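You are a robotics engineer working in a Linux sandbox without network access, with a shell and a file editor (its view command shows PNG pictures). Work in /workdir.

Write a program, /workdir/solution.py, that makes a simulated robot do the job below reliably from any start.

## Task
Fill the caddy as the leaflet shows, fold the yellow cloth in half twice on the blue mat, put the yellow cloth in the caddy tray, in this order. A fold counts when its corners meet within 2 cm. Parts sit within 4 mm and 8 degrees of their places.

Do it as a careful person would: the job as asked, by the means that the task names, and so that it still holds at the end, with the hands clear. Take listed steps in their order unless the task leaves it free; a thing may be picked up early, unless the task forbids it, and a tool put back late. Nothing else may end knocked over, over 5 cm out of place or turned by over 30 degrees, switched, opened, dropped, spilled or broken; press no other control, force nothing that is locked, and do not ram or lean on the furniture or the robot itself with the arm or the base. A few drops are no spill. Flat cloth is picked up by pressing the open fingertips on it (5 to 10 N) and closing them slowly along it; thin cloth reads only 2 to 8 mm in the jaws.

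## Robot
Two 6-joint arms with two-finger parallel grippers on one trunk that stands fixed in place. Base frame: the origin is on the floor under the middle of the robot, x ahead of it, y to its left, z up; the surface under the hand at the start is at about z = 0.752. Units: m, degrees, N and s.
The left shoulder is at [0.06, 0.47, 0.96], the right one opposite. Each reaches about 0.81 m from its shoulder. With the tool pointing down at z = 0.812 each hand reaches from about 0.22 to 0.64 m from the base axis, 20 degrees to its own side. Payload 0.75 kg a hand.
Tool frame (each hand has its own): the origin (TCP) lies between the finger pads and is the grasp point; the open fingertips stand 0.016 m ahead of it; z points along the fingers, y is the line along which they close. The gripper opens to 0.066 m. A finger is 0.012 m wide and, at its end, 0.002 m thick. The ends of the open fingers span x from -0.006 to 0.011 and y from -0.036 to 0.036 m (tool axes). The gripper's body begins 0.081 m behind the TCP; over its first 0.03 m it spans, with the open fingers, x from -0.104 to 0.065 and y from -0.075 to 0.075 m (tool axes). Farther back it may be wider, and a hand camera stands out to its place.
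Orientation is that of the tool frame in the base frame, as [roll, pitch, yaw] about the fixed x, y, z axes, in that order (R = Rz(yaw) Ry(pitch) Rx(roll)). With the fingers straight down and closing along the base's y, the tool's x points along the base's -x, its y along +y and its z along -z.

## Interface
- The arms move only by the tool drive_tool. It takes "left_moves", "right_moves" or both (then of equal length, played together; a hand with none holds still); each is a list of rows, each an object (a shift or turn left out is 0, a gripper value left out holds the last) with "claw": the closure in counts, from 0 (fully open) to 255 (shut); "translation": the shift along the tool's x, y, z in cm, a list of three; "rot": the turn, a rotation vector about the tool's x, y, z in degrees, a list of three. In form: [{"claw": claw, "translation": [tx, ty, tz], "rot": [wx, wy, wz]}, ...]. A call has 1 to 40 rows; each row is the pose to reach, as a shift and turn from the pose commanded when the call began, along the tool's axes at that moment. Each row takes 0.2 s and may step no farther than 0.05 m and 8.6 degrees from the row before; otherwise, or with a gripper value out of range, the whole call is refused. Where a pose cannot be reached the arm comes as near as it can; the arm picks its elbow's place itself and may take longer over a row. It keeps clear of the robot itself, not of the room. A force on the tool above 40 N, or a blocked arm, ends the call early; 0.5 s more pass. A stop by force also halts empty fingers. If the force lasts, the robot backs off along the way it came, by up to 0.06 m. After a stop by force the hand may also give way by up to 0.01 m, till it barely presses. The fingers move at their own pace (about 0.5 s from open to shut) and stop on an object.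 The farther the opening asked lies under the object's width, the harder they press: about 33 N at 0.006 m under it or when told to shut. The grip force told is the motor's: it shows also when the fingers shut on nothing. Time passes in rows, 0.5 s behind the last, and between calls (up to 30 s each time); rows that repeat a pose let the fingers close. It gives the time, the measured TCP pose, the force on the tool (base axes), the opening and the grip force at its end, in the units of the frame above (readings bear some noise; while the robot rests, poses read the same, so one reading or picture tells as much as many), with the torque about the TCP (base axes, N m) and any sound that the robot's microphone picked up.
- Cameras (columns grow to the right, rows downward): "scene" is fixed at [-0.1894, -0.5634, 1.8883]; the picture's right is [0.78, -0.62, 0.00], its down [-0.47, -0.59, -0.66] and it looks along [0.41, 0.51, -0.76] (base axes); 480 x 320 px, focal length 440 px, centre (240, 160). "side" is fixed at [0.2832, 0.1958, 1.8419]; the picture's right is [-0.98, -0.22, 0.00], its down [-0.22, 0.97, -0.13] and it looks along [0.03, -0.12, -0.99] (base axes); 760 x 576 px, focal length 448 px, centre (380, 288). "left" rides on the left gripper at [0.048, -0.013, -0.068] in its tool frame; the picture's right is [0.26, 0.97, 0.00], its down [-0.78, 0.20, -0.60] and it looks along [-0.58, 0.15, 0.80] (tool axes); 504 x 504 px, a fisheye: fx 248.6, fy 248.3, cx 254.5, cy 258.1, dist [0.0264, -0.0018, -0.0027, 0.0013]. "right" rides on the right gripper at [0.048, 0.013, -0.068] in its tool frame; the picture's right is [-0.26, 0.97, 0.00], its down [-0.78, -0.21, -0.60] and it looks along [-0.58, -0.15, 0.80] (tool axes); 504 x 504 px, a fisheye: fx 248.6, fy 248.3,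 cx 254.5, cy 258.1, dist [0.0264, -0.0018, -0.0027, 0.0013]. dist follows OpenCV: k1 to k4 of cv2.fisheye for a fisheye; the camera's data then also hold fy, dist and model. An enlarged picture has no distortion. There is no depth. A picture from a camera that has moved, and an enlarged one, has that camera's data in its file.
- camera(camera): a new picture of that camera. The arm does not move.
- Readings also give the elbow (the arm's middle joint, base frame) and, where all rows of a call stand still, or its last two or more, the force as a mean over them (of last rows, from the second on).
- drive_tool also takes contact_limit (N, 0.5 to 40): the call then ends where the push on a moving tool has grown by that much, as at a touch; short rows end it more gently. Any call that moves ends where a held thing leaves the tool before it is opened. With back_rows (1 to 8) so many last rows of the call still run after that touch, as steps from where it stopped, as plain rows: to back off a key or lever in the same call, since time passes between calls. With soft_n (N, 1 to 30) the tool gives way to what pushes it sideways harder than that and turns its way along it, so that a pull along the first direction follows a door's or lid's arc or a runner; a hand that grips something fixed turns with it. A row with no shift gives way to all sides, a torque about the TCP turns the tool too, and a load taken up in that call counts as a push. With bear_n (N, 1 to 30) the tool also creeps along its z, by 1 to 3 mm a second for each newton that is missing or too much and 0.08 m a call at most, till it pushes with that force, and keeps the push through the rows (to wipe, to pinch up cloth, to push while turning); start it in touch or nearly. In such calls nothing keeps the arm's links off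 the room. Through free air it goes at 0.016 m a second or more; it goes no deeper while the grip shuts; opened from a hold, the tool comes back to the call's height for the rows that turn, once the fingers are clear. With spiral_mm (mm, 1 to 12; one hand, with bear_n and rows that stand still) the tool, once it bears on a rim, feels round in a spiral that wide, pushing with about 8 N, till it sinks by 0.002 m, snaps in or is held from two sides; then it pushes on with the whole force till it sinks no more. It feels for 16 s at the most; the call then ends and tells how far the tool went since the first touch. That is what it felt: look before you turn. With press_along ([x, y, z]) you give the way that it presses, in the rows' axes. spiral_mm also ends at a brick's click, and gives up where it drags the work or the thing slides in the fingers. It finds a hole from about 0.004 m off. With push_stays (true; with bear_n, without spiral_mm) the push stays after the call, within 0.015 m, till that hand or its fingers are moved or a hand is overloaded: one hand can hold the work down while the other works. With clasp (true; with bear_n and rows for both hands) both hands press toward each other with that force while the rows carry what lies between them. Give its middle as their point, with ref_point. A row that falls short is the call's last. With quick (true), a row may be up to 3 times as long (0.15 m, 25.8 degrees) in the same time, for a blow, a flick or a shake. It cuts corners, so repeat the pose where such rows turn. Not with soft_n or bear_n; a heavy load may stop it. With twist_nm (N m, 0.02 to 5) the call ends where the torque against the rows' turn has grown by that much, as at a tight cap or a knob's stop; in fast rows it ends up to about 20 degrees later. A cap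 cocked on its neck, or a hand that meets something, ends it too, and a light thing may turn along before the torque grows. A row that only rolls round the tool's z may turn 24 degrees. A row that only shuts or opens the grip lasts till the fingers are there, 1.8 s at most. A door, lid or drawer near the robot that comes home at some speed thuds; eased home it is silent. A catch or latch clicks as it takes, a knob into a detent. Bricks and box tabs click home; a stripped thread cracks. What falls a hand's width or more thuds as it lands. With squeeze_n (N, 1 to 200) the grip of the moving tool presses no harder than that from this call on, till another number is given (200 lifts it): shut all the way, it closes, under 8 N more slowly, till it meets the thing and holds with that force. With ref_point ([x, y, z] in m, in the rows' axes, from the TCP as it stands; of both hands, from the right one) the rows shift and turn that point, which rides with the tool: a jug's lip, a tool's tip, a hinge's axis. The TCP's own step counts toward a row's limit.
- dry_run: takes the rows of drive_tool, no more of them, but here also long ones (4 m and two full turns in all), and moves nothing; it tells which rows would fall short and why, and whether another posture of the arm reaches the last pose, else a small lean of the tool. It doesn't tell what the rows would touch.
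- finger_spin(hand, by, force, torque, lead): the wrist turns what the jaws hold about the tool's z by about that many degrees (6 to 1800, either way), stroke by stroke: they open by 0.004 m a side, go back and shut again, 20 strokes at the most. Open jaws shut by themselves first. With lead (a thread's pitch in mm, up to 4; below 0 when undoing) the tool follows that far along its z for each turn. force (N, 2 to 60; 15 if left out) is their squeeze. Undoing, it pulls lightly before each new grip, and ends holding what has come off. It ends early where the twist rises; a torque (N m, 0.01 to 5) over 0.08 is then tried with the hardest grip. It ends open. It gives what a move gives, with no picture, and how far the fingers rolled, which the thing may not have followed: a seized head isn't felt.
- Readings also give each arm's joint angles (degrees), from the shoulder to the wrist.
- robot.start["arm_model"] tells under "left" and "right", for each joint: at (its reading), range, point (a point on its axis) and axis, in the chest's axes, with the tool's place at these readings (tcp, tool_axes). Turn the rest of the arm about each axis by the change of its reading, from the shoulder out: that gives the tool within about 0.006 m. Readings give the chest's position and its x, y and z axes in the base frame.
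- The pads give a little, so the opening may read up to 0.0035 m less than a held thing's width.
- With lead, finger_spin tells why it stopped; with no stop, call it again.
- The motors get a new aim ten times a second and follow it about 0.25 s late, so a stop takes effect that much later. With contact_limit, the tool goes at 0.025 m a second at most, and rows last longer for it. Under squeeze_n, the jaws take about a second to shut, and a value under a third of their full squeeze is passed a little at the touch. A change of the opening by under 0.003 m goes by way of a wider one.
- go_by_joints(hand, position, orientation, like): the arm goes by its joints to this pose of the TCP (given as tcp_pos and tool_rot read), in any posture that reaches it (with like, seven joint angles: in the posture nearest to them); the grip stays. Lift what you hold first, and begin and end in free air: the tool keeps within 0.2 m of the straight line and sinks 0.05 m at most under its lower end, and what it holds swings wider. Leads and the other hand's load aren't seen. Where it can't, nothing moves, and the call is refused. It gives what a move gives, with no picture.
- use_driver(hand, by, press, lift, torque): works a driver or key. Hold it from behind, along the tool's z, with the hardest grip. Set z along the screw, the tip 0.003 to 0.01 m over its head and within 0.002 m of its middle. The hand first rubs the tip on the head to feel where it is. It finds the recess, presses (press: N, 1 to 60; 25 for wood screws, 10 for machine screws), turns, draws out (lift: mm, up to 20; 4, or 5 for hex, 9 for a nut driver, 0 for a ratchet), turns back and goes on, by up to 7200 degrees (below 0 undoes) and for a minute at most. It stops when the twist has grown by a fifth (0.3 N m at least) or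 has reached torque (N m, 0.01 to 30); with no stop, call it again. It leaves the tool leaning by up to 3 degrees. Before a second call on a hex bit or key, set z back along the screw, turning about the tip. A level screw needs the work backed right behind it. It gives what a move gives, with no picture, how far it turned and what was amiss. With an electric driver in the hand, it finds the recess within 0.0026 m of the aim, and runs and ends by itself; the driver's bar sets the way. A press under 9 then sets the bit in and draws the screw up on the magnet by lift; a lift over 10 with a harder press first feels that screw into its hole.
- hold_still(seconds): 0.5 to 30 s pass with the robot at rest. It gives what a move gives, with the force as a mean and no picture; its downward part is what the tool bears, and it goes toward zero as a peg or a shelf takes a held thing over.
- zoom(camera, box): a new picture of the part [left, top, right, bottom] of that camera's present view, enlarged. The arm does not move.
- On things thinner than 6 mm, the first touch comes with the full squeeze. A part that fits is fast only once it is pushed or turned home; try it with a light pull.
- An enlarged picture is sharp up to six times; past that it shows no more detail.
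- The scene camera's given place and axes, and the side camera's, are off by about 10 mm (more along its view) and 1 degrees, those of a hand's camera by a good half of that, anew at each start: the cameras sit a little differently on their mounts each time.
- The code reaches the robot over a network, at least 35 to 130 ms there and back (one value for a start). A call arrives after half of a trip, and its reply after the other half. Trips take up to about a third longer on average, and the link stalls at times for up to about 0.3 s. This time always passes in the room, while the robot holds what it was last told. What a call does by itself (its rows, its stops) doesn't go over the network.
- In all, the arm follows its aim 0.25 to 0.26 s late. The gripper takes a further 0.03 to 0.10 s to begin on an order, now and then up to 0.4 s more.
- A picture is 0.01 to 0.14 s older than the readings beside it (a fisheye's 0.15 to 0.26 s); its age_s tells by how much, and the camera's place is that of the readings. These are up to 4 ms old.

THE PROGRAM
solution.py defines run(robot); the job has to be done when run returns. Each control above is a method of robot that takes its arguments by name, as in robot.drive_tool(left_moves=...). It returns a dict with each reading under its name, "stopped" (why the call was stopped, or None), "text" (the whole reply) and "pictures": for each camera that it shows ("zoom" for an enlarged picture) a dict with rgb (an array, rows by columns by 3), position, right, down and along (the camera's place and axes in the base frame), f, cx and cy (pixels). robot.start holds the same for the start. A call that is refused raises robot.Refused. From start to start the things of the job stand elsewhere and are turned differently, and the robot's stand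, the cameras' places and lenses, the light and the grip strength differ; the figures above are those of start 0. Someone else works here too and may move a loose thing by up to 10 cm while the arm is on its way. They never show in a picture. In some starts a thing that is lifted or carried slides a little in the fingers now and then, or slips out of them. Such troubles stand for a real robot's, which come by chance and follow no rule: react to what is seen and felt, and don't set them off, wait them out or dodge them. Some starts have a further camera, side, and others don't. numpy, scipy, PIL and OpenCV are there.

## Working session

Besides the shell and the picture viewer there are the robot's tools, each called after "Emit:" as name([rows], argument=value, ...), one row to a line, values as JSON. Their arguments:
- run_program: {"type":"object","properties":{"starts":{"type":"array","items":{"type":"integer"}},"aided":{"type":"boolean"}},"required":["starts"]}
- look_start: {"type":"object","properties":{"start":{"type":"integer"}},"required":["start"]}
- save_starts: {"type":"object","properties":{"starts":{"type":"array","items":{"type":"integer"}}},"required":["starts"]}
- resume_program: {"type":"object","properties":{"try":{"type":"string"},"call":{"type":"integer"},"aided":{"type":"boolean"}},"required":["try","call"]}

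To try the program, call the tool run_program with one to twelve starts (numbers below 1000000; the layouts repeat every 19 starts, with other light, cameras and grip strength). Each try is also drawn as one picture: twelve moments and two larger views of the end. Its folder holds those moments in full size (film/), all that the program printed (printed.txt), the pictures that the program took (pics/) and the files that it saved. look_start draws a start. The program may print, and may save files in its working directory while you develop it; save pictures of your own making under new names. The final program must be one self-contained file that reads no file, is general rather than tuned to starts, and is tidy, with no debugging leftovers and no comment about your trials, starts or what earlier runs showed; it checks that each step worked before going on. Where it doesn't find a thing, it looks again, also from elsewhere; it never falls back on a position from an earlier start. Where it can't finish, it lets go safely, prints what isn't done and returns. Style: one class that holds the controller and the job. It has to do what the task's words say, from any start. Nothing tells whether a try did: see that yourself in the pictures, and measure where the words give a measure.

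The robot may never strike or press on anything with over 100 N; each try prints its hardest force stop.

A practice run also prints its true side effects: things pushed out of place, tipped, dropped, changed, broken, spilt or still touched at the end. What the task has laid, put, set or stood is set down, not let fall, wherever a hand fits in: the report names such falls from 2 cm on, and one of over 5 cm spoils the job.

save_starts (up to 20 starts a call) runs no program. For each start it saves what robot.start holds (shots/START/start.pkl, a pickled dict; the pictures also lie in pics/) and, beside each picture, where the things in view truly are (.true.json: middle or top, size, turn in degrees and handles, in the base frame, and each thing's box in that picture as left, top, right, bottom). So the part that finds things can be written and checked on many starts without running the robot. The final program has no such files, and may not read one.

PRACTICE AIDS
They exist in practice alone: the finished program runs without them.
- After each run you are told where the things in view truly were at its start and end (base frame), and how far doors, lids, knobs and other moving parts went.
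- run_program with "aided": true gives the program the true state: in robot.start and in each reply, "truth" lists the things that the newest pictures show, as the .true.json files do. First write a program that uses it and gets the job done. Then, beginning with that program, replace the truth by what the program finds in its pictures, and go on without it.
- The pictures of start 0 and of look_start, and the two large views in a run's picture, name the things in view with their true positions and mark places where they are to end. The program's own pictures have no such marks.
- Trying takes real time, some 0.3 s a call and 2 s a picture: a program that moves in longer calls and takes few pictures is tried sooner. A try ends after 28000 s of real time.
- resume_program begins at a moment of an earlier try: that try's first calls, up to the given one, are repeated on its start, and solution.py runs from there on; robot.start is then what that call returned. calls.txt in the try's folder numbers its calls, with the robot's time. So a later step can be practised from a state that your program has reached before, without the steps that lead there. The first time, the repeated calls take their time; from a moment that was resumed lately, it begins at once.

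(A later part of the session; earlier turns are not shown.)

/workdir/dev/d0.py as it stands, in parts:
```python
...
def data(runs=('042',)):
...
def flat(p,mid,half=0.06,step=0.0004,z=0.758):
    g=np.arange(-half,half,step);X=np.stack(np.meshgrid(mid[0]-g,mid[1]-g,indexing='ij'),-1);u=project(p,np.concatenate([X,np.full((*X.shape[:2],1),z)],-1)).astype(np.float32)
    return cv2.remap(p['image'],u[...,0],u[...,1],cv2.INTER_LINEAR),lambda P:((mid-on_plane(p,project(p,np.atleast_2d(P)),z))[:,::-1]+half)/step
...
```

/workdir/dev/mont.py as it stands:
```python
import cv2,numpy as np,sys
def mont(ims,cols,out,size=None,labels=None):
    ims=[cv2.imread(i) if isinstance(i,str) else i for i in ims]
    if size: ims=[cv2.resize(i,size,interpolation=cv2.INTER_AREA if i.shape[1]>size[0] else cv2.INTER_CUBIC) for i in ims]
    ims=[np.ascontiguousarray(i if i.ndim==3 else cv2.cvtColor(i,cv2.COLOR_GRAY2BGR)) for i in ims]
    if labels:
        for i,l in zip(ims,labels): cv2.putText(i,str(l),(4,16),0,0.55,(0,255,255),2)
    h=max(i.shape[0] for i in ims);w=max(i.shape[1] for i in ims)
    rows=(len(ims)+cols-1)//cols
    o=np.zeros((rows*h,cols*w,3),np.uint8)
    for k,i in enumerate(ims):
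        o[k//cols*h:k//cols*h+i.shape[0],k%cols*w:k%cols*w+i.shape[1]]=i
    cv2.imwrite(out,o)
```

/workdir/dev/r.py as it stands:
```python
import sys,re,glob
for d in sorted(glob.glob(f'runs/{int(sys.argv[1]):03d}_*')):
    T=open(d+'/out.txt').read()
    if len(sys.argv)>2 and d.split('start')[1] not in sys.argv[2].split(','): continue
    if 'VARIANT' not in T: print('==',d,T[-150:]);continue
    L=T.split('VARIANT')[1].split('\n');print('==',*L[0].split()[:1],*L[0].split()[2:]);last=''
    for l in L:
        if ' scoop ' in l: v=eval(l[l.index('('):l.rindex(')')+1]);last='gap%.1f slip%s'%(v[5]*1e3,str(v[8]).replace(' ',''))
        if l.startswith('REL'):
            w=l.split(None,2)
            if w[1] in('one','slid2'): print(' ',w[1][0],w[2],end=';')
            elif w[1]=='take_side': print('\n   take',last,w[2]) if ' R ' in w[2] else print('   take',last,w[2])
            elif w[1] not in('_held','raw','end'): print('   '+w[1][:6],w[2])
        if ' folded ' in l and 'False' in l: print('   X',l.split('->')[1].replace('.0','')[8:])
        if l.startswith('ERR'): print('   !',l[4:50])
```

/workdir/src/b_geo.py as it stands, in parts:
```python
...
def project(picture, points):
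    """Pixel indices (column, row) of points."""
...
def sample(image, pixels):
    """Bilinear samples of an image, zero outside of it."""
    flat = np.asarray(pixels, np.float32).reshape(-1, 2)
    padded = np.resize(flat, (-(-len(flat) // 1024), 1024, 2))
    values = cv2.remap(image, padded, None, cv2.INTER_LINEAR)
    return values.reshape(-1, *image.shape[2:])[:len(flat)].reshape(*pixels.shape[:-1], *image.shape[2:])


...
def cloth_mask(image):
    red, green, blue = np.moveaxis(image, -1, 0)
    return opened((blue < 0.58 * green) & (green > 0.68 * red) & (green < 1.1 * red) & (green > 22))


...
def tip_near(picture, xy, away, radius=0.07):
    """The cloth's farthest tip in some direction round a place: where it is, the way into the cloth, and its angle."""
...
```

```bash
cd /workdir; cat src/g_items.py
```

```text
    # Finding the caddy and the items

    def close_up(self, hand, point, half):
        """An enlarged picture of what lies within some distance of a point."""
        picture = dict(self.arm[hand].view, camera=hand)
        self.place_eye(picture, *self.pose(hand))
        size = min(picture["f"] * np.arctan2(half, np.linalg.norm(point - picture["eye"])), 190)
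        middle = np.clip(project(picture, point), size, picture["rgb"].shape[0] - size)
        return self.snap(hand, np.r_[middle - size, middle + size])

    def make_room(self, hand):
        """Take the other hand back to its own side."""
        other = HANDS[hand == "left"]
        if np.linalg.norm(self.pose(other)[0] - self.park_pose(other)[0]) > 0.03:
            self.park(other)

    def socket(self, item):
        origin, axes = self.caddy
        return at(origin[:2] + axes[:2, :2] @ item.socket, SOCKET_FLOOR), axes

    def locate_caddy(self):
        self.make_room("right")
        for x, y, yaw in ((-0.03, -0.27, 40), (-0.05, -0.33, 0), (-0.03, -0.22, 70), (-0.08, -0.4, 20), (-0.06, -0.15, 40)):
            picture = self.look_at("right", np.array([x, y]), 0.38, yaw)
            score, pose = find_caddy(picture)
            if self.caddy is not None:
                guesses = [turned(self.caddy, yaw) for yaw in range(-9, 10, 3)]
                score, pose = max((score, pose), fit_caddy(picture, guesses, 0.024), key=lambda one: one[0])
            if score > 0.5 - 0.03 * len(self.placed):
                self.caddy = pose
                return picture
        raise RuntimeError("the caddy was not found")

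    def in_socket(self, picture, item):
        """Whether a picture shows an item standing at the bottom of its socket."""
        socket = self.socket(item)
        shifts = np.concatenate([level_shifts(0.003, 0.0015) + height * UP for height in np.arange(-0.002, 0.032, 0.002)])
        score, pose = match(picture, item, socket, shifts, BAR_TOP, 0.002, 0.3)
        return score > 0.55 and match(picture, item, socket, level_shifts(0.003, 0.001), BAR_TOP, 0.002, 0.3)[0] > 0.85 * score

    def note_items(self, picture, least=0.55):
        """Note where a picture shows the loose items; gives the names of those that it shows."""
        found = {item.name: find_item(picture, item, self.caddy) for item in ITEMS if item not in self.placed}
        found = {name: pose for name, (score, pose) in found.items() if score > least}
        self.seen.update(found)
        return set(found)

    def survey(self, wanted, near=None):
        """Look over the table, first near a place and then from more sides, until the wanted items have been seen."""
        views = [("left", -0.08, 0.27, -60), ("left", -0.05, 0.12, 0), ("left", -0.02, 0.33, 10), ("left", -0.12, 0.36, -100),
                 ("right", -0.05, -0.1, 40), ("right", -0.03, -0.3, 0), ("right", -0.1, -0.4, 70), ("right", 0.08, -0.3, 90)]
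        if near is not None:
            views.sort(key=lambda view: np.linalg.norm(view[1:3] - near[:2]))
        missing = {item.name for item in wanted}
        for least in (0.55, 0.38):
            for hand, x, y, yaw in views:
                self.make_room(hand)
                picture = self.look_at(hand, np.array([x, y]), 0.38, yaw)
                missing -= self.note_items(picture, least)
                if hand == "left" and y > 0.2:
                    self.heap = np.pad(cloth_outline(picture, 0.765)[::4], ((0, 0), (0, 1)), constant_values=0.79)
                if not missing:
                    return
        raise RuntimeError(f"the {min(missing)} was not found")

    def obstacles(self, item, caddy=True):
        """Points on all that stands on the table, but for one item."""
        things = [(other, self.socket(other) if other in self.placed else self.seen.get(other.name))
                  for other in ITEMS if other is not item] + [(CADDY, self.caddy)] * caddy
        return np.concatenate([np.ones((1, 3))] + [pose[0] + shape.edges[::5, :3] @ pose[1].T
                                                   for shape, pose in things if pose is not None])

    # Planning how to hold an item

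    def reaches(self, hand, pose, reach=0.59):
        if np.linalg.norm(pose[0] - WRIST_BEHIND * pose[1][:, 2] - self.shoulder(hand)) > reach:
            return False
        try:
            q = self.posture(hand, *pose)
        except RuntimeError:
            return False
        return q[4] > 0.2 and abs(q[5]) < 2.6

    def best_hold(self, hand, item, pose, grasp, gap, lift=0.05):
        """The tool's pose that holds an item at a place with the most room round the hand, and that room."""
        points, options = self.obstacles(item), [(-1, None, -1)]
        for turn in np.arange(0, 360 if is_upright(pose) else 1, 90 if item.square else 15):
            hold = compose(turned(pose, turn), inverse(grasp))
            twist = abs(wrap(heading(hold[1][:, 1]) - 90 - self.outward(hand, pose[0])))
            if twist < 135 and self.reaches(hand, hold) and self.reaches(hand, raised(hold, lift), 0.595):
                room = hand_distance(points, hold, gap)
                options.append((min(room, 0.014) - 2.5e-5 * twist, hold, room))
        return max(options, key=lambda option: option[0])[1:]

    def grasp_of(self, item, tilt):
        """An item's pose in the tool's axes. A steep tilt is for one that lies, so the fingertips stay off the table."""
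        axes, lean = frame(0, tilt), np.radians(90 - abs(tilt))
        back = TIP_AHEAD - (item.width / 2 - 0.002 - 0.006 * np.sin(lean)) / np.cos(lean) if abs(tilt) > 45 else 0
        return inverse((min(item.grip, 0.05 if abs(tilt) == 90 else 1) * UP - back * axes[:, 2], axes))

    def plan_grasp(self, hand, item, goal):
        """How a hand can take an item so as to leave it at a goal: the tool's pose, its opening and the grasp."""
        pose = self.seen[item.name]
        tilts = range(0, 25, 3) if is_upright(pose) else (55, -50) if is_upright(goal) else (-90, 90)
        for least, spare in ((0.005, 0.022), (0.003, 0.014), (0.0005, 0.009)):
            for tilt in tilts:
                grasp, gap = self.grasp_of(item, tilt), 2 * item.radius + spare
                first, last = ((p[0], p[1] * [-1, -1, 1]) if tilt > 45 and not is_upright(p) else p for p in (pose, goal))
                hold, room = self.best_hold(hand, item, first, grasp, gap, 0.07)
                if room > least and self.best_hold(hand, item, last, grasp, item.width + 0.008)[1] > least:
                    return hold, gap, grasp
        return None

    def free_spot(self, item, hands=HANDS):
        """A free place on the mat within easy reach of some hands."""
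        spots = disc(0.22, 0.01)
        spots = spots[np.abs(spots).max(1) < MAT_HALF - 0.035]
        room = np.linalg.norm(spots[:, None] - np.r_[self.obstacles(item), self.heap][:, :2], axis=-1).min(1)
        far = np.max([np.linalg.norm(spots - self.shoulder(hand)[:2], axis=1) for hand in hands], 0)
        wide = 0.07 if is_upright(self.seen.get(item.name, self.caddy)) else 0.11
        return spots[np.argmin(far + 5 * np.maximum(wide - room, 0))]

    def next_step(self, item):
        """The hand that is to move an item next, and where to."""
        pose, yaw = self.seen[item.name], heading(self.caddy[1][:, 0])
        relay = standing(self.free_spot(item), yaw, MAT_TOP)
        nearest = sorted(HANDS, key=lambda hand: np.linalg.norm(pose[0] - self.shoulder(hand)))
        steps = [("right", self.socket(item))] * bool(is_upright(pose)) + [(hand, relay) for hand in nearest]
        if not is_upright(pose):
            steps += [(hand, lying(item, relay[0], self.outward(hand, relay[0]) + turn, MAT_TOP, 0.05))
                      for hand in nearest for turn in (95, -95)]
        for hand, goal in steps:
            if self.plan_grasp(hand, item, goal):
                return hand, goal
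        return None, None

    # Moving items

    def aim_at(self, hand, item, goal):
        """Go over an item and look at it closely, following it if it has been moved; tells if it is there."""
        for _ in range(3):
            pose, plan = self.seen[item.name], self.plan_grasp(hand, item, goal)
            if plan is None:
                return False
            middle = pose[0] + 0.55 * item.height * pose[1][:, 2]
            if is_upright(pose):
                self.travel(hand, raised(plan[0], item.height - item.grip + TIP_AHEAD + 0.012), gap=plan[1], rest=2)
                picture = self.look(hand)
            else:
                picture = self.look_at(hand, middle[:2], 0.22)
            self.note_items(picture)
            if np.linalg.norm(self.seen[item.name][0] - pose[0]) < 0.006:
                score, pose = fit_resting(self.close_up(hand, middle, 0.06), item, [self.seen[item.name]])
                self.seen[item.name] = pose
                if score < 0.36:
                    del self.seen[item.name]
                return score >= 0.36
        return False

    def pick(self, hand, item, goal):
        """Take an item; tells if it is held."""
        self.make_room(hand)
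        plan = self.aim_at(hand, item, goal) and self.plan_grasp(hand, item, goal)
        if not plan:
            return False
        hold, gap, self.grasp = plan
        pose = self.seen.pop(item.name)
        above = raised(hold, item.height - item.grip + TIP_AHEAD + 0.008 if is_upright(pose) else 0.04)
        self.travel(hand, above, gap=gap, rest=1)
        self.settle({hand: above}, 0.002)
        self.follow({hand: [hold]}, pace=0.015, rest=1)
        self.settle({hand: hold}, tries=2)
        self.jaws([hand], 0, rows=5)
        self.jaws([hand], 0, rows=2)
        if abs(self.gap(hand) - item.width) > 0.006:
            self.let_go(hand, item)
            return False
        self.grasp = compose(inverse(self.pose(hand)), pose)[0] * [1, 0, 1], self.grasp[1]
        return True

    def let_go(self, hand, item):
        """Open the fingers and lift them clear of an item."""
        self.jaws([hand], max(2 * item.radius + 0.008, self.gap(hand) + 0.004), rows=4)
        position, axes = self.pose(hand)
        height = item.height - item.grip + TIP_AHEAD + 0.012
        for back in (0, 0.02, 0.04):
            end = position + height * UP - at(back * along(self.outward(hand, position)), 0), axes
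            if self.reaches(hand, end, 0.597):
                break
        self.follow({hand: [(position + height * 0.7 * UP, axes), end]}, pace=0.015, rest=1)

    def check_grasp(self, hand, item):
        """Measure how an item sits in the fingers; gives the picture, or None if the item is gone."""
        if self.gap(hand) < 0.005:
            return None
        foot, axes = compose(self.pose(hand), self.grasp)
        picture = self.close_up(hand, foot + 0.5 * item.grip * axes[:, 2], 0.06)
        if self.grasp[1][0, 2] < 0.6:
            self.last_fit = picture, fit_held(picture, item, self.grasp)
            self.grasp = self.last_fit[1][1]
        picture["known"] = [(item, compose(picture["tool"], self.grasp))] + [(other, self.socket(other)) for other in self.placed]
        return picture

    def carried_room(self, item, pose, points):
        """The room round the hand and the item in it, which may slide some way down."""
        foot, axes = compose(pose, self.grasp)
        spine = foot + np.linspace(0, item.height, 5)[:, None] * axes[:, 2]
        high = points[points[:, 2] > spine[:, 2].min() - 0.03]
        beside = np.linalg.norm(high[:, None, :2] - spine[:, :2], axis=-1).min(initial=1) - item.radius * (1.4 if item.square else 1)
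        return min(beside, hand_distance(points, pose, item.width))

    def bring(self, hand, item, end):
        """Carry the held item to a pose of the tool, low over the table and round what stands there."""
        start, points = self.pose(hand), np.r_[self.obstacles(item, caddy=False), self.heap]
        low = start[0][2] + 0.018 + 0.02 * (ground(start[0], self.caddy) == SOCKET_FLOOR)
        bends = (start[0] + end[0])[:2] / 2 + disc(0.27, 0.03)
        bends = bends[(bends[:, 0] > min(start[0][0], -0.17)) & (bends[:, 0] < 0.15) & (bends[:, 1] < max(start[0][1], 0.4))]
        lengths = sum(np.linalg.norm(bends - pose[0][:2], axis=1) ** 1.05 for pose in (start, end))
        for z in (max(low, end[0][2]), start[0][2] + 0.15):
            first, last = (at(start[0], z), start[1]), (at(end[0], z), end[1])
            least = min(0.015, *(self.carried_room(item, pose, points) - 0.0015 for pose in (first, last)))
            for bend in bends[np.argsort(lengths)[:120]]:
                way = [first, (at(bend, z), start[1]), last]
                if all(self.reaches(hand, pose, 0.597) for pose in way) and all(
                        self.carried_room(item, pose, points) > least
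                        for pose in self.spaced({hand: way}, 0.012)[hand] if pose[0][2] > z - 0.002):
                    return self.follow({hand: way + [end]}, pace=0.025, rest=2)
        return self.follow({hand: [raised(start, 0.02), end]}, pace=0.02, rest=2)

    def hold_for(self, hand, item, goal):
        """The tool's pose that stands the held item upright at a goal, with the hand's present heading."""
        yaw = heading(compose(self.pose(hand), self.grasp)[1][:, 0])
        yaw -= wrap(yaw - heading(goal[1][:, 0]), 90) * item.square
        return compose(standing(goal[0], yaw, goal[0][2]), inverse(self.grasp))

    def put_down(self, hand, item, goal):
        """Set the held item down on the mat."""
        if not is_upright(goal) and compose(self.pose(hand), self.grasp)[1][2, 0] < 0:
            goal = goal[0], goal[1] * [-1, -1, 1]
        hold = self.best_hold(hand, item, goal, self.grasp, item.width + 0.008, 0.02)[0]
        if hold is None:
            raise RuntimeError(f"the {item.name} cannot be set down")
        if not is_upright(compose(self.pose(hand), self.grasp)):
            self.follow({hand: [raised(self.pose(hand), 0.06)]}, pace=0.02)
        self.bring(hand, item, raised(hold, 0.018 + 0.02 * (abs(self.grasp[1][0, 2]) > 0.6)))
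        if is_upright(goal) and self.check_grasp(hand, item):
            hold = self.hold_for(hand, item, goal)
        if self.gap(hand) < 0.005:
            return
        self.follow({hand: [raised(hold, 0.005)]}, pace=0.008, rest=1)
        self.settle({hand: raised(hold, 0.005)}, 0.002, 2)
        self.drive({hand: self.joint_path(hand, [raised(hold, height) for height in (0.003, 0.001, 0, 0, 0)])},
                   pushes=[0, 0, 0.5, 1, 1])
        self.seen[item.name] = goal
        self.let_go(hand, item)

    def enter_socket(self, item):
        """Carry the item in the right hand over the tray to its socket and lower it in; tells if it went to the bottom."""
        hand, depth = "right", BAR_TOP - SOCKET_FLOOR
        hold = self.best_hold(hand, item, self.socket(item), self.grasp, item.width + 0.008)[0]
        if hold is None:
            return False
        self.bring(hand, item, (hold[0] + (depth + 0.011) * UP - 0.07 * self.caddy[1][:, 0], hold[1]))
        for nudge in [None, 0, 0] + [0.0018 * along(yaw) for yaw in (0, 120, 240, 60, 180, 300)]:
            if np.ndim(nudge) == 0:
                picture = self.check_grasp(hand, item)
                if picture is None or caddy_moved(picture, self.caddy):
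                    return False
                score, pose = fit_caddy(picture, [self.caddy], 0.006, 0.08)
                self.caddy_score = score
                if score > 0.3:
                    self.caddy = pose
                elif score < 0.2 and contour(picture, CADDY, pose)[3].sum() > 0.1:
                    return False
            hold = self.hold_for(hand, item, self.socket(item))
            if not self.reaches(hand, raised(hold, depth + 0.008), 0.598) or hand_distance(self.obstacles(item), hold, item.width) < 0:
                return False
            if nudge is None:
                self.follow({hand: [(at(self.pose(hand)[0], hold[0][2] + depth + 0.009), hold[1]), raised(hold, depth + 0.008)]}, pace=0.02, rest=2)
                continue
            aim = hold[0] + at(nudge * np.ones(2), 0), hold[1]
            self.follow({hand: [raised(aim, depth + 0.004)]}, pace=0.008, rest=1)
            self.settle({hand: raised(aim, depth + 0.003)}, 0.0008)
            self.follow({hand: [raised(aim, depth - 0.01)]}, pace=0.003, rest=2)
            if self.pose(hand)[0][2] - hold[0][2] < depth - 0.006:
                self.follow({hand: [hold]}, pace=0.006, rest=1)
                self.drive({hand: self.joint_path(hand, [hold] * 3)}, pushes=[1, 2, 2])
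                self.seat_miss = self.pose(hand)[0] - hold[0]
                if np.linalg.norm(self.pose(hand)[0] - hold[0]) < 0.008:
                    return True
                self.follow({hand: [raised(self.pose(hand), depth + 0.012)]}, pace=0.008, rest=1)
                return False
            self.follow({hand: [raised(aim, depth + 0.004)]}, pace=0.008, rest=2)
        return False

    def insert(self, item):
        """Set the item in the right hand into its socket, or else back on the mat, and look at the outcome."""
        hand = "right"
        if self.enter_socket(item):
            self.let_go(hand, item)
            picture = self.close_up(hand, self.socket(item)[0] + 0.6 * item.height * UP, 0.06)
            if self.in_socket(picture, item) and not caddy_moved(picture, self.caddy):
                return True
        elif self.gap(hand) > 0.005:
            self.put_down(hand, item, standing(self.free_spot(item), heading(self.caddy[1][:, 0]), MAT_TOP))
        return self.in_socket(self.locate_caddy(), item)

    def fill_caddy(self):
        """Bring the items into their sockets in the leaflet's order; the left hand passes them on by way of the mat."""
        self.locate_caddy()
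        self.survey(ITEMS)
        for item in ITEMS:
            hand = "left"
            for _ in range(12):
                if item.name not in self.seen:
                    self.survey([item], self.pose(hand)[0])
                hand, goal = self.next_step(item)
                if hand is None:
                    del self.seen[item.name]
                    hand = "left"
                elif not self.pick(hand, item, goal):
                    continue
                elif goal[0][2] != SOCKET_FLOOR:
                    self.put_down(hand, item, goal)
                elif self.insert(item):
                    self.placed.append(item)
                    break
            else:
                raise RuntimeError(f"the {item.name} is not in its socket")
```

```bash
cd /workdir; cat runs/042_start178/out.txt | cut -c1-220 | tail -50; grep -h FINAL runs/042_*/out.txt; cat dev/lib.py dev/s.py
```

```text
 220.4 next_step lens pen -> ('left', [-140.0, -40.0, 752.0], 'from', [-6.0, 333.0, 750.0], 'up') p30
 237.0 pick left lens pen -> (True, [-4.0, 333.0, 817.0], -15, [1.8, -0.0, 67.0], 0.0189) p32
 241.8 check_grasp left lens pen -> sc 1.16 gap 18.9 foot [-0.3  0.3 66. ] tilt [ 0.5 -0. ] err [ 1.3 -0.2  1.3] T0 p33
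 249.9 let_go left lens pen -> [-139.5, -39.7, 752.7] p33
 249.9 next_step lens pen -> ('right', [63.0, -353.0, 754.0], 'from', [-140.0, -40.0, 752.0], 'up') p33
 265.0 pick right lens pen -> (True, [-142.0, -41.0, 815.0], 60, [-1.9, -0.0, 62.9], 0.0185) p35
 269.6 check_grasp right lens pen -> sc 1.15 gap 18.5 foot [-1.9 -0.2 62.5] tilt [0.7 0. ] err [-1.2  1.3 -0. ] T0 p36
 272.8 check_grasp right lens pen -> sc 1.12 gap 18.5 foot [-1.8 -0.2 62.3] tilt [0.7 0. ] err [-1.2  1.8  0.7] T0 p37
 281.3 enter_socket lens pen -> (True, [0.3, 0.3, 0.4]) p37
 285.7 let_go right lens pen -> [62.6, -352.4, 754.4] p37
 285.7 in_socket lens pen -> True p38
 285.7 insert lens pen -> (True, 0.68, [62.3, -352.7, 754.0]) p38
 285.7 next_step dropper bottle -> ('left', [-140.0, -40.0, 752.0], 'from', [-73.0, 257.0, 750.0], 'up') p38
 299.3 pick left dropper bottle -> (True, [-75.0, 258.0, 802.0], -29, [-2.1, 0.0, 52.0], 0.0214) p40
 303.3 check_grasp left dropper bottle -> sc 0.48 gap 14.1 foot [ 7.9 -0.7 71.8] tilt [1.8 0.2] err [ 9.2 -9.1 -0.9] T30 p41
 310.5 let_go left dropper bottle -> [-138.6, -40.2, 751.3] p41
 310.5 next_step dropper bottle -> ('right', [62.0, -388.0, 754.0], 'from', [-140.0, -40.0, 752.0], 'up') p41
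 333.1 pick right dropper bottle -> (True, [-121.0, -68.0, 768.0], -45, [45.7, 0.0, 37.6], 0.0215) p44
 341.3 check_grasp right dropper bottle -> sc 0.91 gap 21.5 foot [44.  -0.3 40. ] tilt [-45.7   0. ] err [-1.5  3.2 -0.6] T0 p45
 344.4 check_grasp right dropper bottle -> sc 0.94 gap 21.5 foot [44.  -0.3 40. ] tilt [-45.6   0.1] err [-1.1  2.4 -1.3] T2 p46
 351.5 check_grasp right dropper bottle -> sc 0.93 gap 21.5 foot [44.1 -0.3 39.8] tilt [-45.7   0.1] err [-1.1  2.3 -0.7] T3 p47
 406.9 enter_socket dropper bottle -> (False, [0.3, 0.3, 0.4]) p47
most recent call last):
  File "solution.py", line 1746, in run
    try: j = Dbg.begin(robot, globals().get('CK')); experiment(j)
                                                    ~~~~~~~~~~^^^
  File "solution.py", line 1853, in experiment
    j.get_ready();j.fill_caddy();final_look(j);j.park(*HANDS);j.checkpoint('filled');j.dump();os.rename('log.pkl','items.pkl');del j.pics[:]
                  ~~~~~~~~~~~~^^
  File "solution.py", line 1394, in fill_caddy
    elif self.insert(item):
         ~~~~~~~~~~~^^^^^^
  File "solution.py", line 1754, in f
    r=base(self,*a,**k);say('%6.1f'%self.now['time_s'],name,*[getattr(x,'name',x) for x in a if isinstance(x,(str,SimpleNamespace))],'->',fmt(self,r,*a) if fmt else r,'p%d'%(len(self.pics)-1));return r
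  File "solution.py", line 1374, in insert
    self.put_down(hand, item, standing(self.free_spot(item), heading(self.caddy[1][:, 0]), MAT_TOP))
    ~~~~~~~~~~~~~^^^^^^^^^^^^^^^^^^^^^^^^^^^^^^^^^^^^^^^^^^^^^^^^^^^^^^^^^^^^^^^^^^^^^^^^^^^^^^^^^^^
  File "solution.py", line 1314, in put_down
    self.bring(hand, item, raised(hold, 0.018 + 0.02 * (abs(self.grasp[1][0, 2]) > 0.6)))
    ~~~~~~~~~~^^^^^^^^^^^^^^^^^^^^^^^^^^^^^^^^^^^^^^^^^^^^^^^^^^^^^^^^^^^^^^^^^^^^^^^^^^^
  File "solution.py", line 1296, in bring
    return self.follow({hand: way + [end]}, pace=0.025, rest=2)
           ~~~~~~~~~~~^^^^^^^^^^^^^^^^^^^^^^^^^^^^^^^^^^^^^^^^^
  File "solution.py", line 724, in follow
    return self.play({hand: self.joint_path(hand, poses) for hand, poses in self.spaced(paths, pace).items()},
                            ~~~~~~~~~~~~~~~^^^^^^^^^^^^^
  File "solution.py", line 662, in joint_path
    raise RuntimeError(f"the {hand} hand cannot reach {np.round(position, 3)}")
RuntimeError: the right hand cannot reach [-0.068 -0.207  0.86 ]

FINAL [np.True_, np.True_, np.True_, np.True_, np.True_]
FINAL [np.True_, np.True_, np.True_, np.True_, np.True_]
FINAL [np.True_, np.True_, np.True_, np.True_, np.True_]
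FINAL [np.True_, np.True_, np.True_, np.True_, np.True_]
FINAL [np.True_, np.True_, np.True_, np.True_, np.True_]
FINAL [np.True_, np.True_, np.True_, np.True_, np.True_]
FINAL [np.True_, np.True_, np.True_, np.True_, np.True_]
FINAL [np.True_, np.True_, np.True_, np.True_, np.True_]
FINAL [np.True_, np.True_, np.True_, np.True_, np.True_]
FINAL [np.True_, np.True_, np.True_, np.True_, np.True_]
FINAL [np.True_, np.True_, np.True_, np.True_, np.True_]
FINAL [np.True_, np.True_, np.True_, np.True_, np.True_]
FINAL [np.True_, np.True_, np.True_, np.True_, np.True_]
FINAL [np.True_, np.True_, np.True_, np.True_, np.True_]
FINAL [np.True_, np.True_, np.True_, np.True_, np.True_]
FINAL [np.True_, np.True_, np.True_, np.True_, np.True_]
FINAL [np.True_, np.True_, np.True_, np.True_, np.True_]
FINAL [np.True_, np.True_, np.True_, np.True_, np.True_]
FINAL [np.True_, np.True_, np.True_, np.True_, np.True_]
FINAL [np.True_, np.True_, np.True_, np.True_, np.True_]
FINAL [np.True_, np.False_, np.True_, np.True_, np.True_]
FINAL [np.True_, np.True_, np.True_, np.True_, np.True_]
import sys,glob,pickle,os
sys.path.insert(0,'/workdir/dev')
from mont import mont
exec(''.join(open(f).read() for f in sorted(glob.glob('/workdir/src/*.py'))))
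np.set_printoptions(precision=2,suppress=True,linewidth=200)
def last(s): return sorted(glob.glob(f'/workdir/runs/*_start{s}'))[-1]
def load(d):
    if isinstance(d,int): d=last(d)
    L=pickle.load(open(d+'/log.pkl','rb'))
    for p in L['pics']: p['image']=cv2.GaussianBlur(p['rgb'].astype(np.float32),(0,0),0.8)
    for h,k in(('right',2),('left',4)):
        if not hasattr(L['arm'][h],'gain'): p=L['pics'][k];L['arm'][h].gain=MAT_COLOUR/np.median(p['image'][mat_mask(p['image'])],0)
    for p in L['pics']:
        if p['camera'] in HANDS: p['image']*=L['arm'][p['camera']].gain;p['labels']=colour_labels(p['image'])
    j=CaddyJob.__new__(CaddyJob);j.arm=L['arm'];j.to_mat=L['to_mat'];j.pics=L['pics'];j.truth=L['truth']
    return j
def bgr(p,g=0.8): return np.ascontiguousarray((255*(p['rgb'][...,::-1]/255.)**g).astype('uint8'))

NAMES=['screen mist bottle','dusting brush','swab box','lens pen','dropper bottle']
def draw(p,shape,pose,im=None,k=1,col=(0,255,255),floor=0):
    if im is None: im=cv2.resize(bgr(p),None,fx=k,fy=k,interpolation=cv2.INTER_CUBIC)
    for u in project(p,contour(p,shape,pose,floor)[0]): cv2.circle(im,tuple(np.rint(((u+.5)*k-.5)*8).astype(int)),8,col,-1,cv2.LINE_AA,3)
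    return im
PAL=np.array([[128,128,128],[255,100,0],[255,255,255],[0,0,255],[0,0,0],[0,200,0],[0,140,255],[200,0,160]],np.uint8)
import sys,re,glob
# compact cloth log: s.py run [starts] [maxlines]
r=int(sys.argv[1]);S=sys.argv[2].split(',') if len(sys.argv)>2 and sys.argv[2]!='all' else [d.split('start')[1] for d in sorted(glob.glob(f'runs/{r:03d}_*'))];N=int(sys.argv[3]) if len(sys.argv)>3 else 99
for s in S:
    T=open(f'runs/{r:03d}_start{s}/out.txt').read()
    if 'VARIANT' not in T: print('==',s,T[-300:]);continue
    L=T.split('VARIANT')[1].split('\n');o=[];cur=''
    for l in L[1:]:
        m=re.match(r'\s*([\d.]+) (\w+) (\w*) ?-> (.*) p(\d+)',l)
        if m:
            try: v=eval(m[4])
            except Exception: v=m[4]
            if m[2]=='scoop': cur+=' %s%s%d'%(m[3][0].upper(),'' if v[0] else 'x',round(v[5]*1e4))
            elif m[2]=='stretch': cur+=' s%d'%v[1]
            elif m[2]=='hanging_length': cur+=' hang%d'%v
            elif m[2]=='fold_once': cur+=' held%s trail%s x%s fl%s %s p%s'%(v[3],[t[1] for t in v[1]],[t[0][0] for t in v[1]],v[4],'FOLD' if v[0] else '',m[5])
            elif m[2]=='folded': o.append(' check %s %s %s p%s'%(v[0],[int(x) for x in v[1]],v[2],m[5]))
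            else: cur+=' '+m[2]+str(v)
        elif l.startswith('  cloth') and l.split()[1] not in('start','spread'):
            d=eval(l[l.index(' d [')+3:l.rindex(']')+1]);t=l.split()[1]
            if t=='draw_out': cur+=' DRAW'
            else: o.append(cur+' '+('' if t=='fold_once' else t)+(' d%s'%sorted(d)[:2 if t=='fold_once' else 6] if 'FOLD' in cur or t in('fold_again','stow','end','pat','tidy') else ''));cur=''
        elif l.startswith('ERR'): cur+=' !'+l[4:40]
        elif 'stopped' in l: cur+=' STOP('+l.split(':')[1][:14]+')' if ':' in l else ' STOP'
        elif 'Error' in l and not l.startswith(' '): cur+=' '+l[:60]
    print('==',s,L[0].split(None,2)[2]);print('\n'.join(x.replace(', ',',') for x in (o+[cur])[:N]))
```

```bash
cd /workdir; python3 dev/r.py 42 | cut -c1-170 | head -150
```

```text
== 171 two 0.022 0.0045 0.045 four 0.026 0.007 inset 0.025
  o L (8,-3,0) R (-7,8,7);  s L (3,2,-1) R (-12,10,6);  o L (3,2,-1) R (-12,10,6);  s L (-4,-7,-3) R (3,-2,5);
   take gap1.6 slip[-5,-2,1,1,0] L (-4,-7,-3) R (4,10,31)
   fold_a L (-90,-115,-4) R (20,190,-12)
   X  [157, 124, 221, 103], 55) p27
== 172 two 0.027 0.0045 0.045 four 0.036 0.007 inset 0.04
  o L (0,-3,16) R (0,1,10);  o L (0,-3,16) R (0,1,10);
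   take gap4.8 slip[-6,-2,1,-1,-2] L (0,-5,16) R (-11,2,21)
   fold_a (-4,-2,1) (-4,15,7) (-4,8,14) max 18
   patted (-4,-2,1) (-5,17,4) (-7,12,12) max 19
   slid4 (-4,-2,1) (-5,17,3) (-5,10,11) max 19
   take gap9.0 slip[-7,-1,4,0,0] (-4,1,2) (-4,20,4) (-4,9,12) max 20
   stow (-1,-2,4) (1,6,8) (-2,-15,15) max 22
   patted (-1,-1,4) (1,5,9) (-4,-15,15) max 21
   slid4 (0,1,5) (7,14,11) (3,-3,16) max 19
   ! the hands would meet
== 174 two 0.032 0.0045 0.045 four 0.026 0.012 inset 0.025
  o L (-1,-2,14) R (1,0,2);  o L (-1,-2,14) R (1,0,2);
   take gap2.1 slip[-7,-2,3,1,0] L (-1,-2,14) R (-5,-2,29)
   ! the cloth is not where it was
   X  [256, 100, 138, 142], 22.4) p24
   ! the hands would meet
  o L (-13,-9,2) R (-8,-2,20);  s L (-8,-4,1) R (-9,5,18);  o L (-8,-4,1) R (-9,5,18);  s L (-8,-5,2) R (-1,0,18);
   take gap2.4 slip[-4,-4,1,-1,-2] L (-10,-8,1) R (-3,13,31)
   fold_a (-17,-17,-1) (-2,-9,-2) (0,-30,10) max 31
   slid4 (-20,-5,4) (-5,-1,-1) (-4,-5,11) max 21
   take gap3.1 slip[-5,-4,1,-3,-3] (-19,-7,0) (-10,-2,0) (-4,-19,12) max 22
   stow (-21,-9,0) (-15,-6,0) (-11,-25,9) max 28
   slid4 (-21,1,0) (-19,6,0) (-12,-7,7) max 21
== 175 two 0.022 0.007 0.045 four 0.036 0.012 inset 0.04
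  o L (-3,-5,-2) R (-12,3,1);  o L (-3,-5,-2) R (-12,3,1);  s L (-5,-6,-2) R (-1,1,7);
   take gap1.5 slip[-9,-3,-1,3,1] L (-5,-6,-2) R (-8,0,11)
   fold_a L (-62,-72,-2) R (8,141,9)
   X  [232, 151, 175, 76], 36.1) p35
  o L (-3,-4,11) R (-8,1,9);  o L (-3,-4,11) R (-8,1,9);  s L (-4,-5,11) R (-1,4,9);
   take gap1.9 slip[-8,-3,2,0,-1] L (-8,-10,10) R (5,2,18)
   ! the cloth is not where it was
   X  [172, 104, 149, 130], 27.8) p68
== 176 two 0.027 0.007 0.045 four 0.026 0.007 inset 0.025
  o L (-1,-2,10) R (-2,2,22);  o L (-1,-2,10) R (-2,2,22);
   take gap2.2 slip[-11,-4,3,1,1] L (-2,-2,10) R (-8,18,13)
   fold_a (-9,0,2) (-6,-7,3) (4,-14,10) max 20
   slid4 (-12,3,0) (-11,1,2) (-4,-4,9) max 13
   take gap3.7 slip[-5,-4,0,0,0] (-12,-1,5) (6,-3,4) (14,-20,8) max 32
   stow (-12,-1,5) (7,-7,4) (10,-23,9) max 31
   slid4 (-15,2,2) (-4,6,1) (-7,-4,7) max 15
== 177 two 0.032 0.007 0.045 four 0.036 0.007 inset 0.04
  o L (-6,3,10) R (-7,1,6);  o L (-6,3,10) R (-7,1,6);
   take gap2.7 slip[-9,-7,1,-3,-3] L (-6,3,10) R (-7,6,1)
   fold_a (-7,1,8) (12,-4,4) (-5,-13,20) max 25
   patted (-7,1,7) (12,-4,4) (-14,-13,13) max 28
   slid4 (-7,1,7) (12,-2,4) (2,-1,17) max 19
   take gap7.4 slip[-9,-1,4,-2,-3] (-4,5,8) (14,1,4) (8,-4,17) max 19
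   stow (-4,2,8) (12,-10,3) (4,-16,17) max 23
   patted (-4,2,8) (13,-10,3) (-2,-15,12) max 21
   slid4 (-3,2,7) (13,-8,3) (4,-6,14) max 19
  o L (1,-6,1) R (-12,2,6);  o L (1,-6,1) R (-12,2,6);  s L (-3,-5,-5) R (0,-3,8);
   take gap2.1 slip[-8,-1,-1,2,1] L (-6,-5,-7) R (6,15,31)
   fold_a (-8,-7,-4) (-8,15,22) (54,-51,3) max 92
   take gap3.2 slip[-6,-1,4,-1,-1] (-7,-8,-4) (-10,16,19) (60,-59,5) max 103
   stow (-8,-4,-3) (-7,11,11) (67,-68,5) max 108
== runs/042_start178 ath
    raise RuntimeError(f"the {hand} hand cannot reach {np.round(position, 3)}")
RuntimeError: the right hand cannot reach [-0.068 -0.207  0.86 ]


== 180 two 0.027 0.0045 0.06 four 0.036 0.012 inset 0.025
  o L (4,-1,12) R (-6,-2,4);  o L (4,-1,12) R (-6,-2,4);
   take gap1.9 slip[-7,-3,5,-2,-2] L (4,-1,12) R (-2,12,25)
   fold_a L (-63,-82,0) R (53,165,-21)
   X  [224, 125, 145, 122], 24.4) p22
   ! the hands would meet
== 181 two 0.032 0.0045 0.06 four 0.026 0.007 inset 0.04
  o L (-3,-5,0) R (-9,0,3);  o L (-3,-5,0) R (-9,0,3);  s L (-3,-6,0) R (-1,0,3);
   take gap2.8 slip[-7,-1,1,2,0] L (-4,-6,0) R (-10,10,14)
   fold_a (-5,-7,0) (51,10,3) (-1,2,33) max 60
   patted (-2,-9,0) (50,11,2) (-13,14,0) max 63
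   slid4 (12,-7,2) (74,0,6) (11,4,0) max 74
   take gap3.8 slip[-2,-2,2,-1,-1] (12,-6,2) (73,1,6) (12,1,7) max 73
   stow (8,-2,2) (70,-1,4) (14,-2,8) max 70
   slid4 (8,-2,2) (80,-1,3) (25,3,6) max 80
   ! a corner of the cloth could not be taken
== 182 two 0.022 0.007 0.06 four 0.036 0.007 inset 0.025
  o L (-2,-2,0) R (-17,11,5);  o L (-2,-2,0) R (-17,11,5);  s L (-2,-3,0) R (-1,0,8);
   take gap2.8 slip[-8,-2,0,0,0] L (-2,-3,0) R (-10,8,7)
   fold_a (-3,-6,0) (-16,4,11) (-5,-4,13) max 19
   patted (-1,-8,0) (-19,7,3) (-10,0,8) max 23
   take gap8.8 slip[-6,-2,-5,2,1] (-1,-9,0) (-19,7,5) (-11,-5,10) max 24
   stow (-6,-1,0) (-15,-1,3) (-9,-22,6) max 24
   slid4 (-5,6,0) (-12,16,0) (-6,-1,7) max 20
== 183 two 0.027 0.007 0.06 four 0.026 0.012 inset 0.04
   ! the cloth slipped or caught
  o L (-8,-7,10) R (1,-8,16);  s L (6,6,12) R (-6,2,14);  o L (6,6,12) R (-6,2,14);
   take gap4.7 slip[-7,-1,1,0,-1] L (4,1,11) R (-11,-4,15)
   fold_a (2,1,4) (-2,18,8) (12,13,16) max 23
   patted (2,2,1) (-6,20,0) (6,18,8) max 20
   slid4 (2,2,1) (-7,19,0) (-3,6,10) max 20
   take gap3.4 slip[-5,-3,2,1,1] (2,2,3) (-6,15,0) (-4,-2,12) max 20
   stow (2,0,6) (-6,3,5) (-9,-17,10) max 21
   slid4 (1,1,4) (1,14,1) (-1,-1,10) max 17
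== 189 two 0.032 0.007 0.06 four 0.036 0.012 inset 0.025
  o L (-3,-7,0) R (-9,0,15);  o L (-3,-7,0) R (-9,0,15);  s L (-3,-7,0) R (-4,0,13);
   take gap2.4 slip[-7,-3,3,-4,-1] L (-3,-8,0) R (1,-8,13)
   fold_a (-4,-19,0) (-3,18,3) (2,1,18) max 37
   patted (-4,-19,0) (-2,20,0) (-5,3,14) max 39
   take gap3.9 slip[-4,0,0,-1,-1] (-4,-19,0) (-3,20,0) (-3,3,15) max 39
   stow (-6,-17,0) (1,15,0) (1,-5,14) max 32
   patted (-6,-17,0) (1,15,0) (0,-5,13) max 32
```

```bash
cd /workdir; python3 dev/d0.py 2 0 24
```

```text
39 (504, 504, 3)
```

View /workdir/v/a.png

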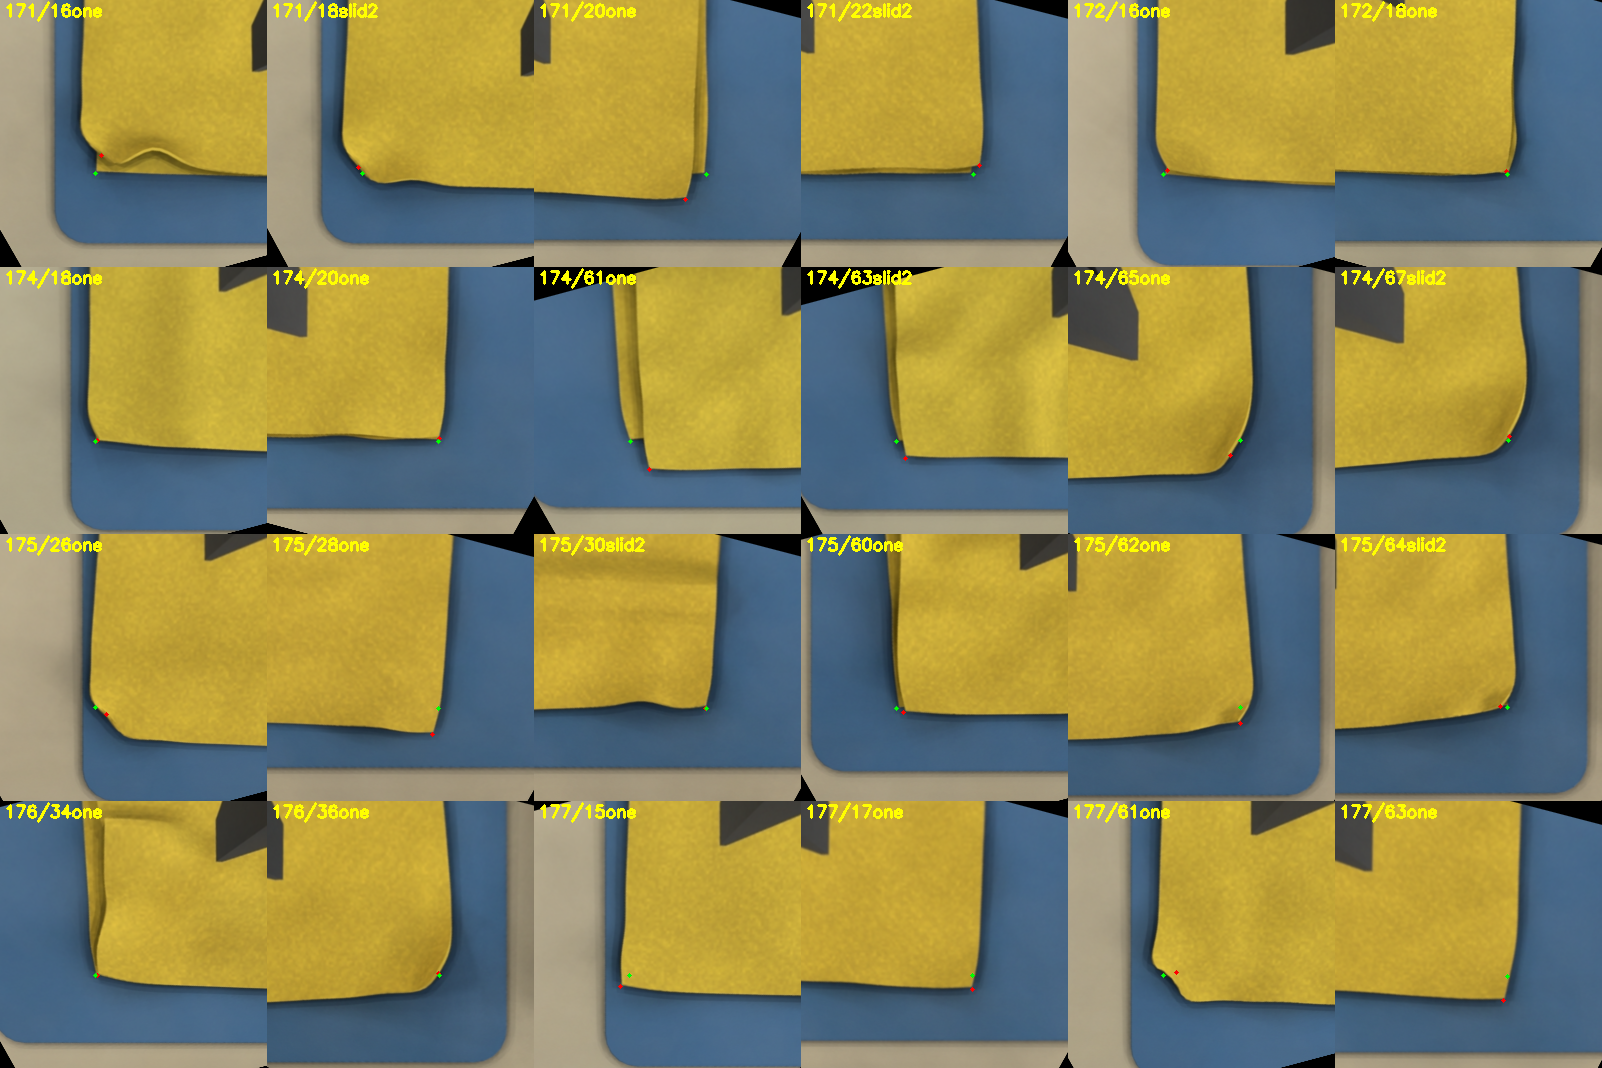

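```bash
cd /workdir; cat > dev/d1.py <<'E'
from d0 import *
def scan(picture, corner, out, back, z, thr=0.11):
    a, b = np.arange(0.004, 0.07, 0.0005), np.arange(-0.045, 0.025, 0.0004)
    xy = corner + a[:, None, None] * back + b[:, None] * out
    points = np.concatenate([xy, np.full((*xy.shape[:2], 1), z)], -1)
    image = sample(picture["image"], project(picture, points))
    cloth = cloth_mask(image)
    light = ndimage.gaussian_filter(np.log(image[..., 0] + image[..., 1] + 5), (2.5, 0.5))
    fall = np.roll(light, 2, 1) - np.roll(light, -2, 1)
    rim = len(b) - 1 - np.argmax(cloth[:, ::-1], 1)
    lit = ndimage.binary_erosion(cloth, np.ones((1, 5)), border_value=1)
    step = (fall > thr) & (fall >= np.roll(fall, -1, 1)) & np.roll(lit, 5, 1) & ndimage.binary_dilation(cloth,np.ones((1,3)))
    step[:, :8] = False
    top = np.where(step.any(1), np.minimum(np.argmax(step, 1), rim), rim)
    return a, b[rim], b[top], fall
if __name__=='__main__':
    D=[p for p in data() if p['two']==(sys.argv[1]=='2')];ims=[];a,b=map(int,sys.argv[2:4])
    for p in D[a:b]:
        z=p['stack'][0,2]+(0.003 if p['two'] else 0.006);c=tip_near(p,p['stack'][0,:2],-p['inward'],0.05).xy
        im,to=flat(p,p['stack'][0,:2]+0.025*p['inward'],step=0.00045,z=z);im=np.clip(im[...,::-1]*200/np.percentile(im[...,0],90),0,255).astype(np.uint8).copy()
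        s=np.sign(p['inward'])
        for out,back in((np.array([-1,0]),np.array([0,s[1]])),(np.array([0,-s[1]]),np.array([1,0]))):
            A,rim,top,_=scan(p,c,out,back,z)
            for B,col in((rim,(255,0,0)),(top,(0,0,255))):
                for u in to(np.c_[c+A[:,None]*back+B[:,None]*out,np.full(len(A),z)])[::3]: cv2.circle(im,tuple(np.rint(u).astype(int)),0,col,-1)
        for u,c in zip(to(p['stack'])[::-1],[(0,0,255),(0,255,0),(255,255,0),(255,255,255)]): cv2.circle(im,tuple(np.rint(u).astype(int)),2,c,-1)
        ims.append(im)
    mont(ims,6,'v/a.png',labels=[p['name']+p['tag'] for p in D[a:b]])
E
python3 dev/d1.py 4 0 30
```

```text
(no output)
```

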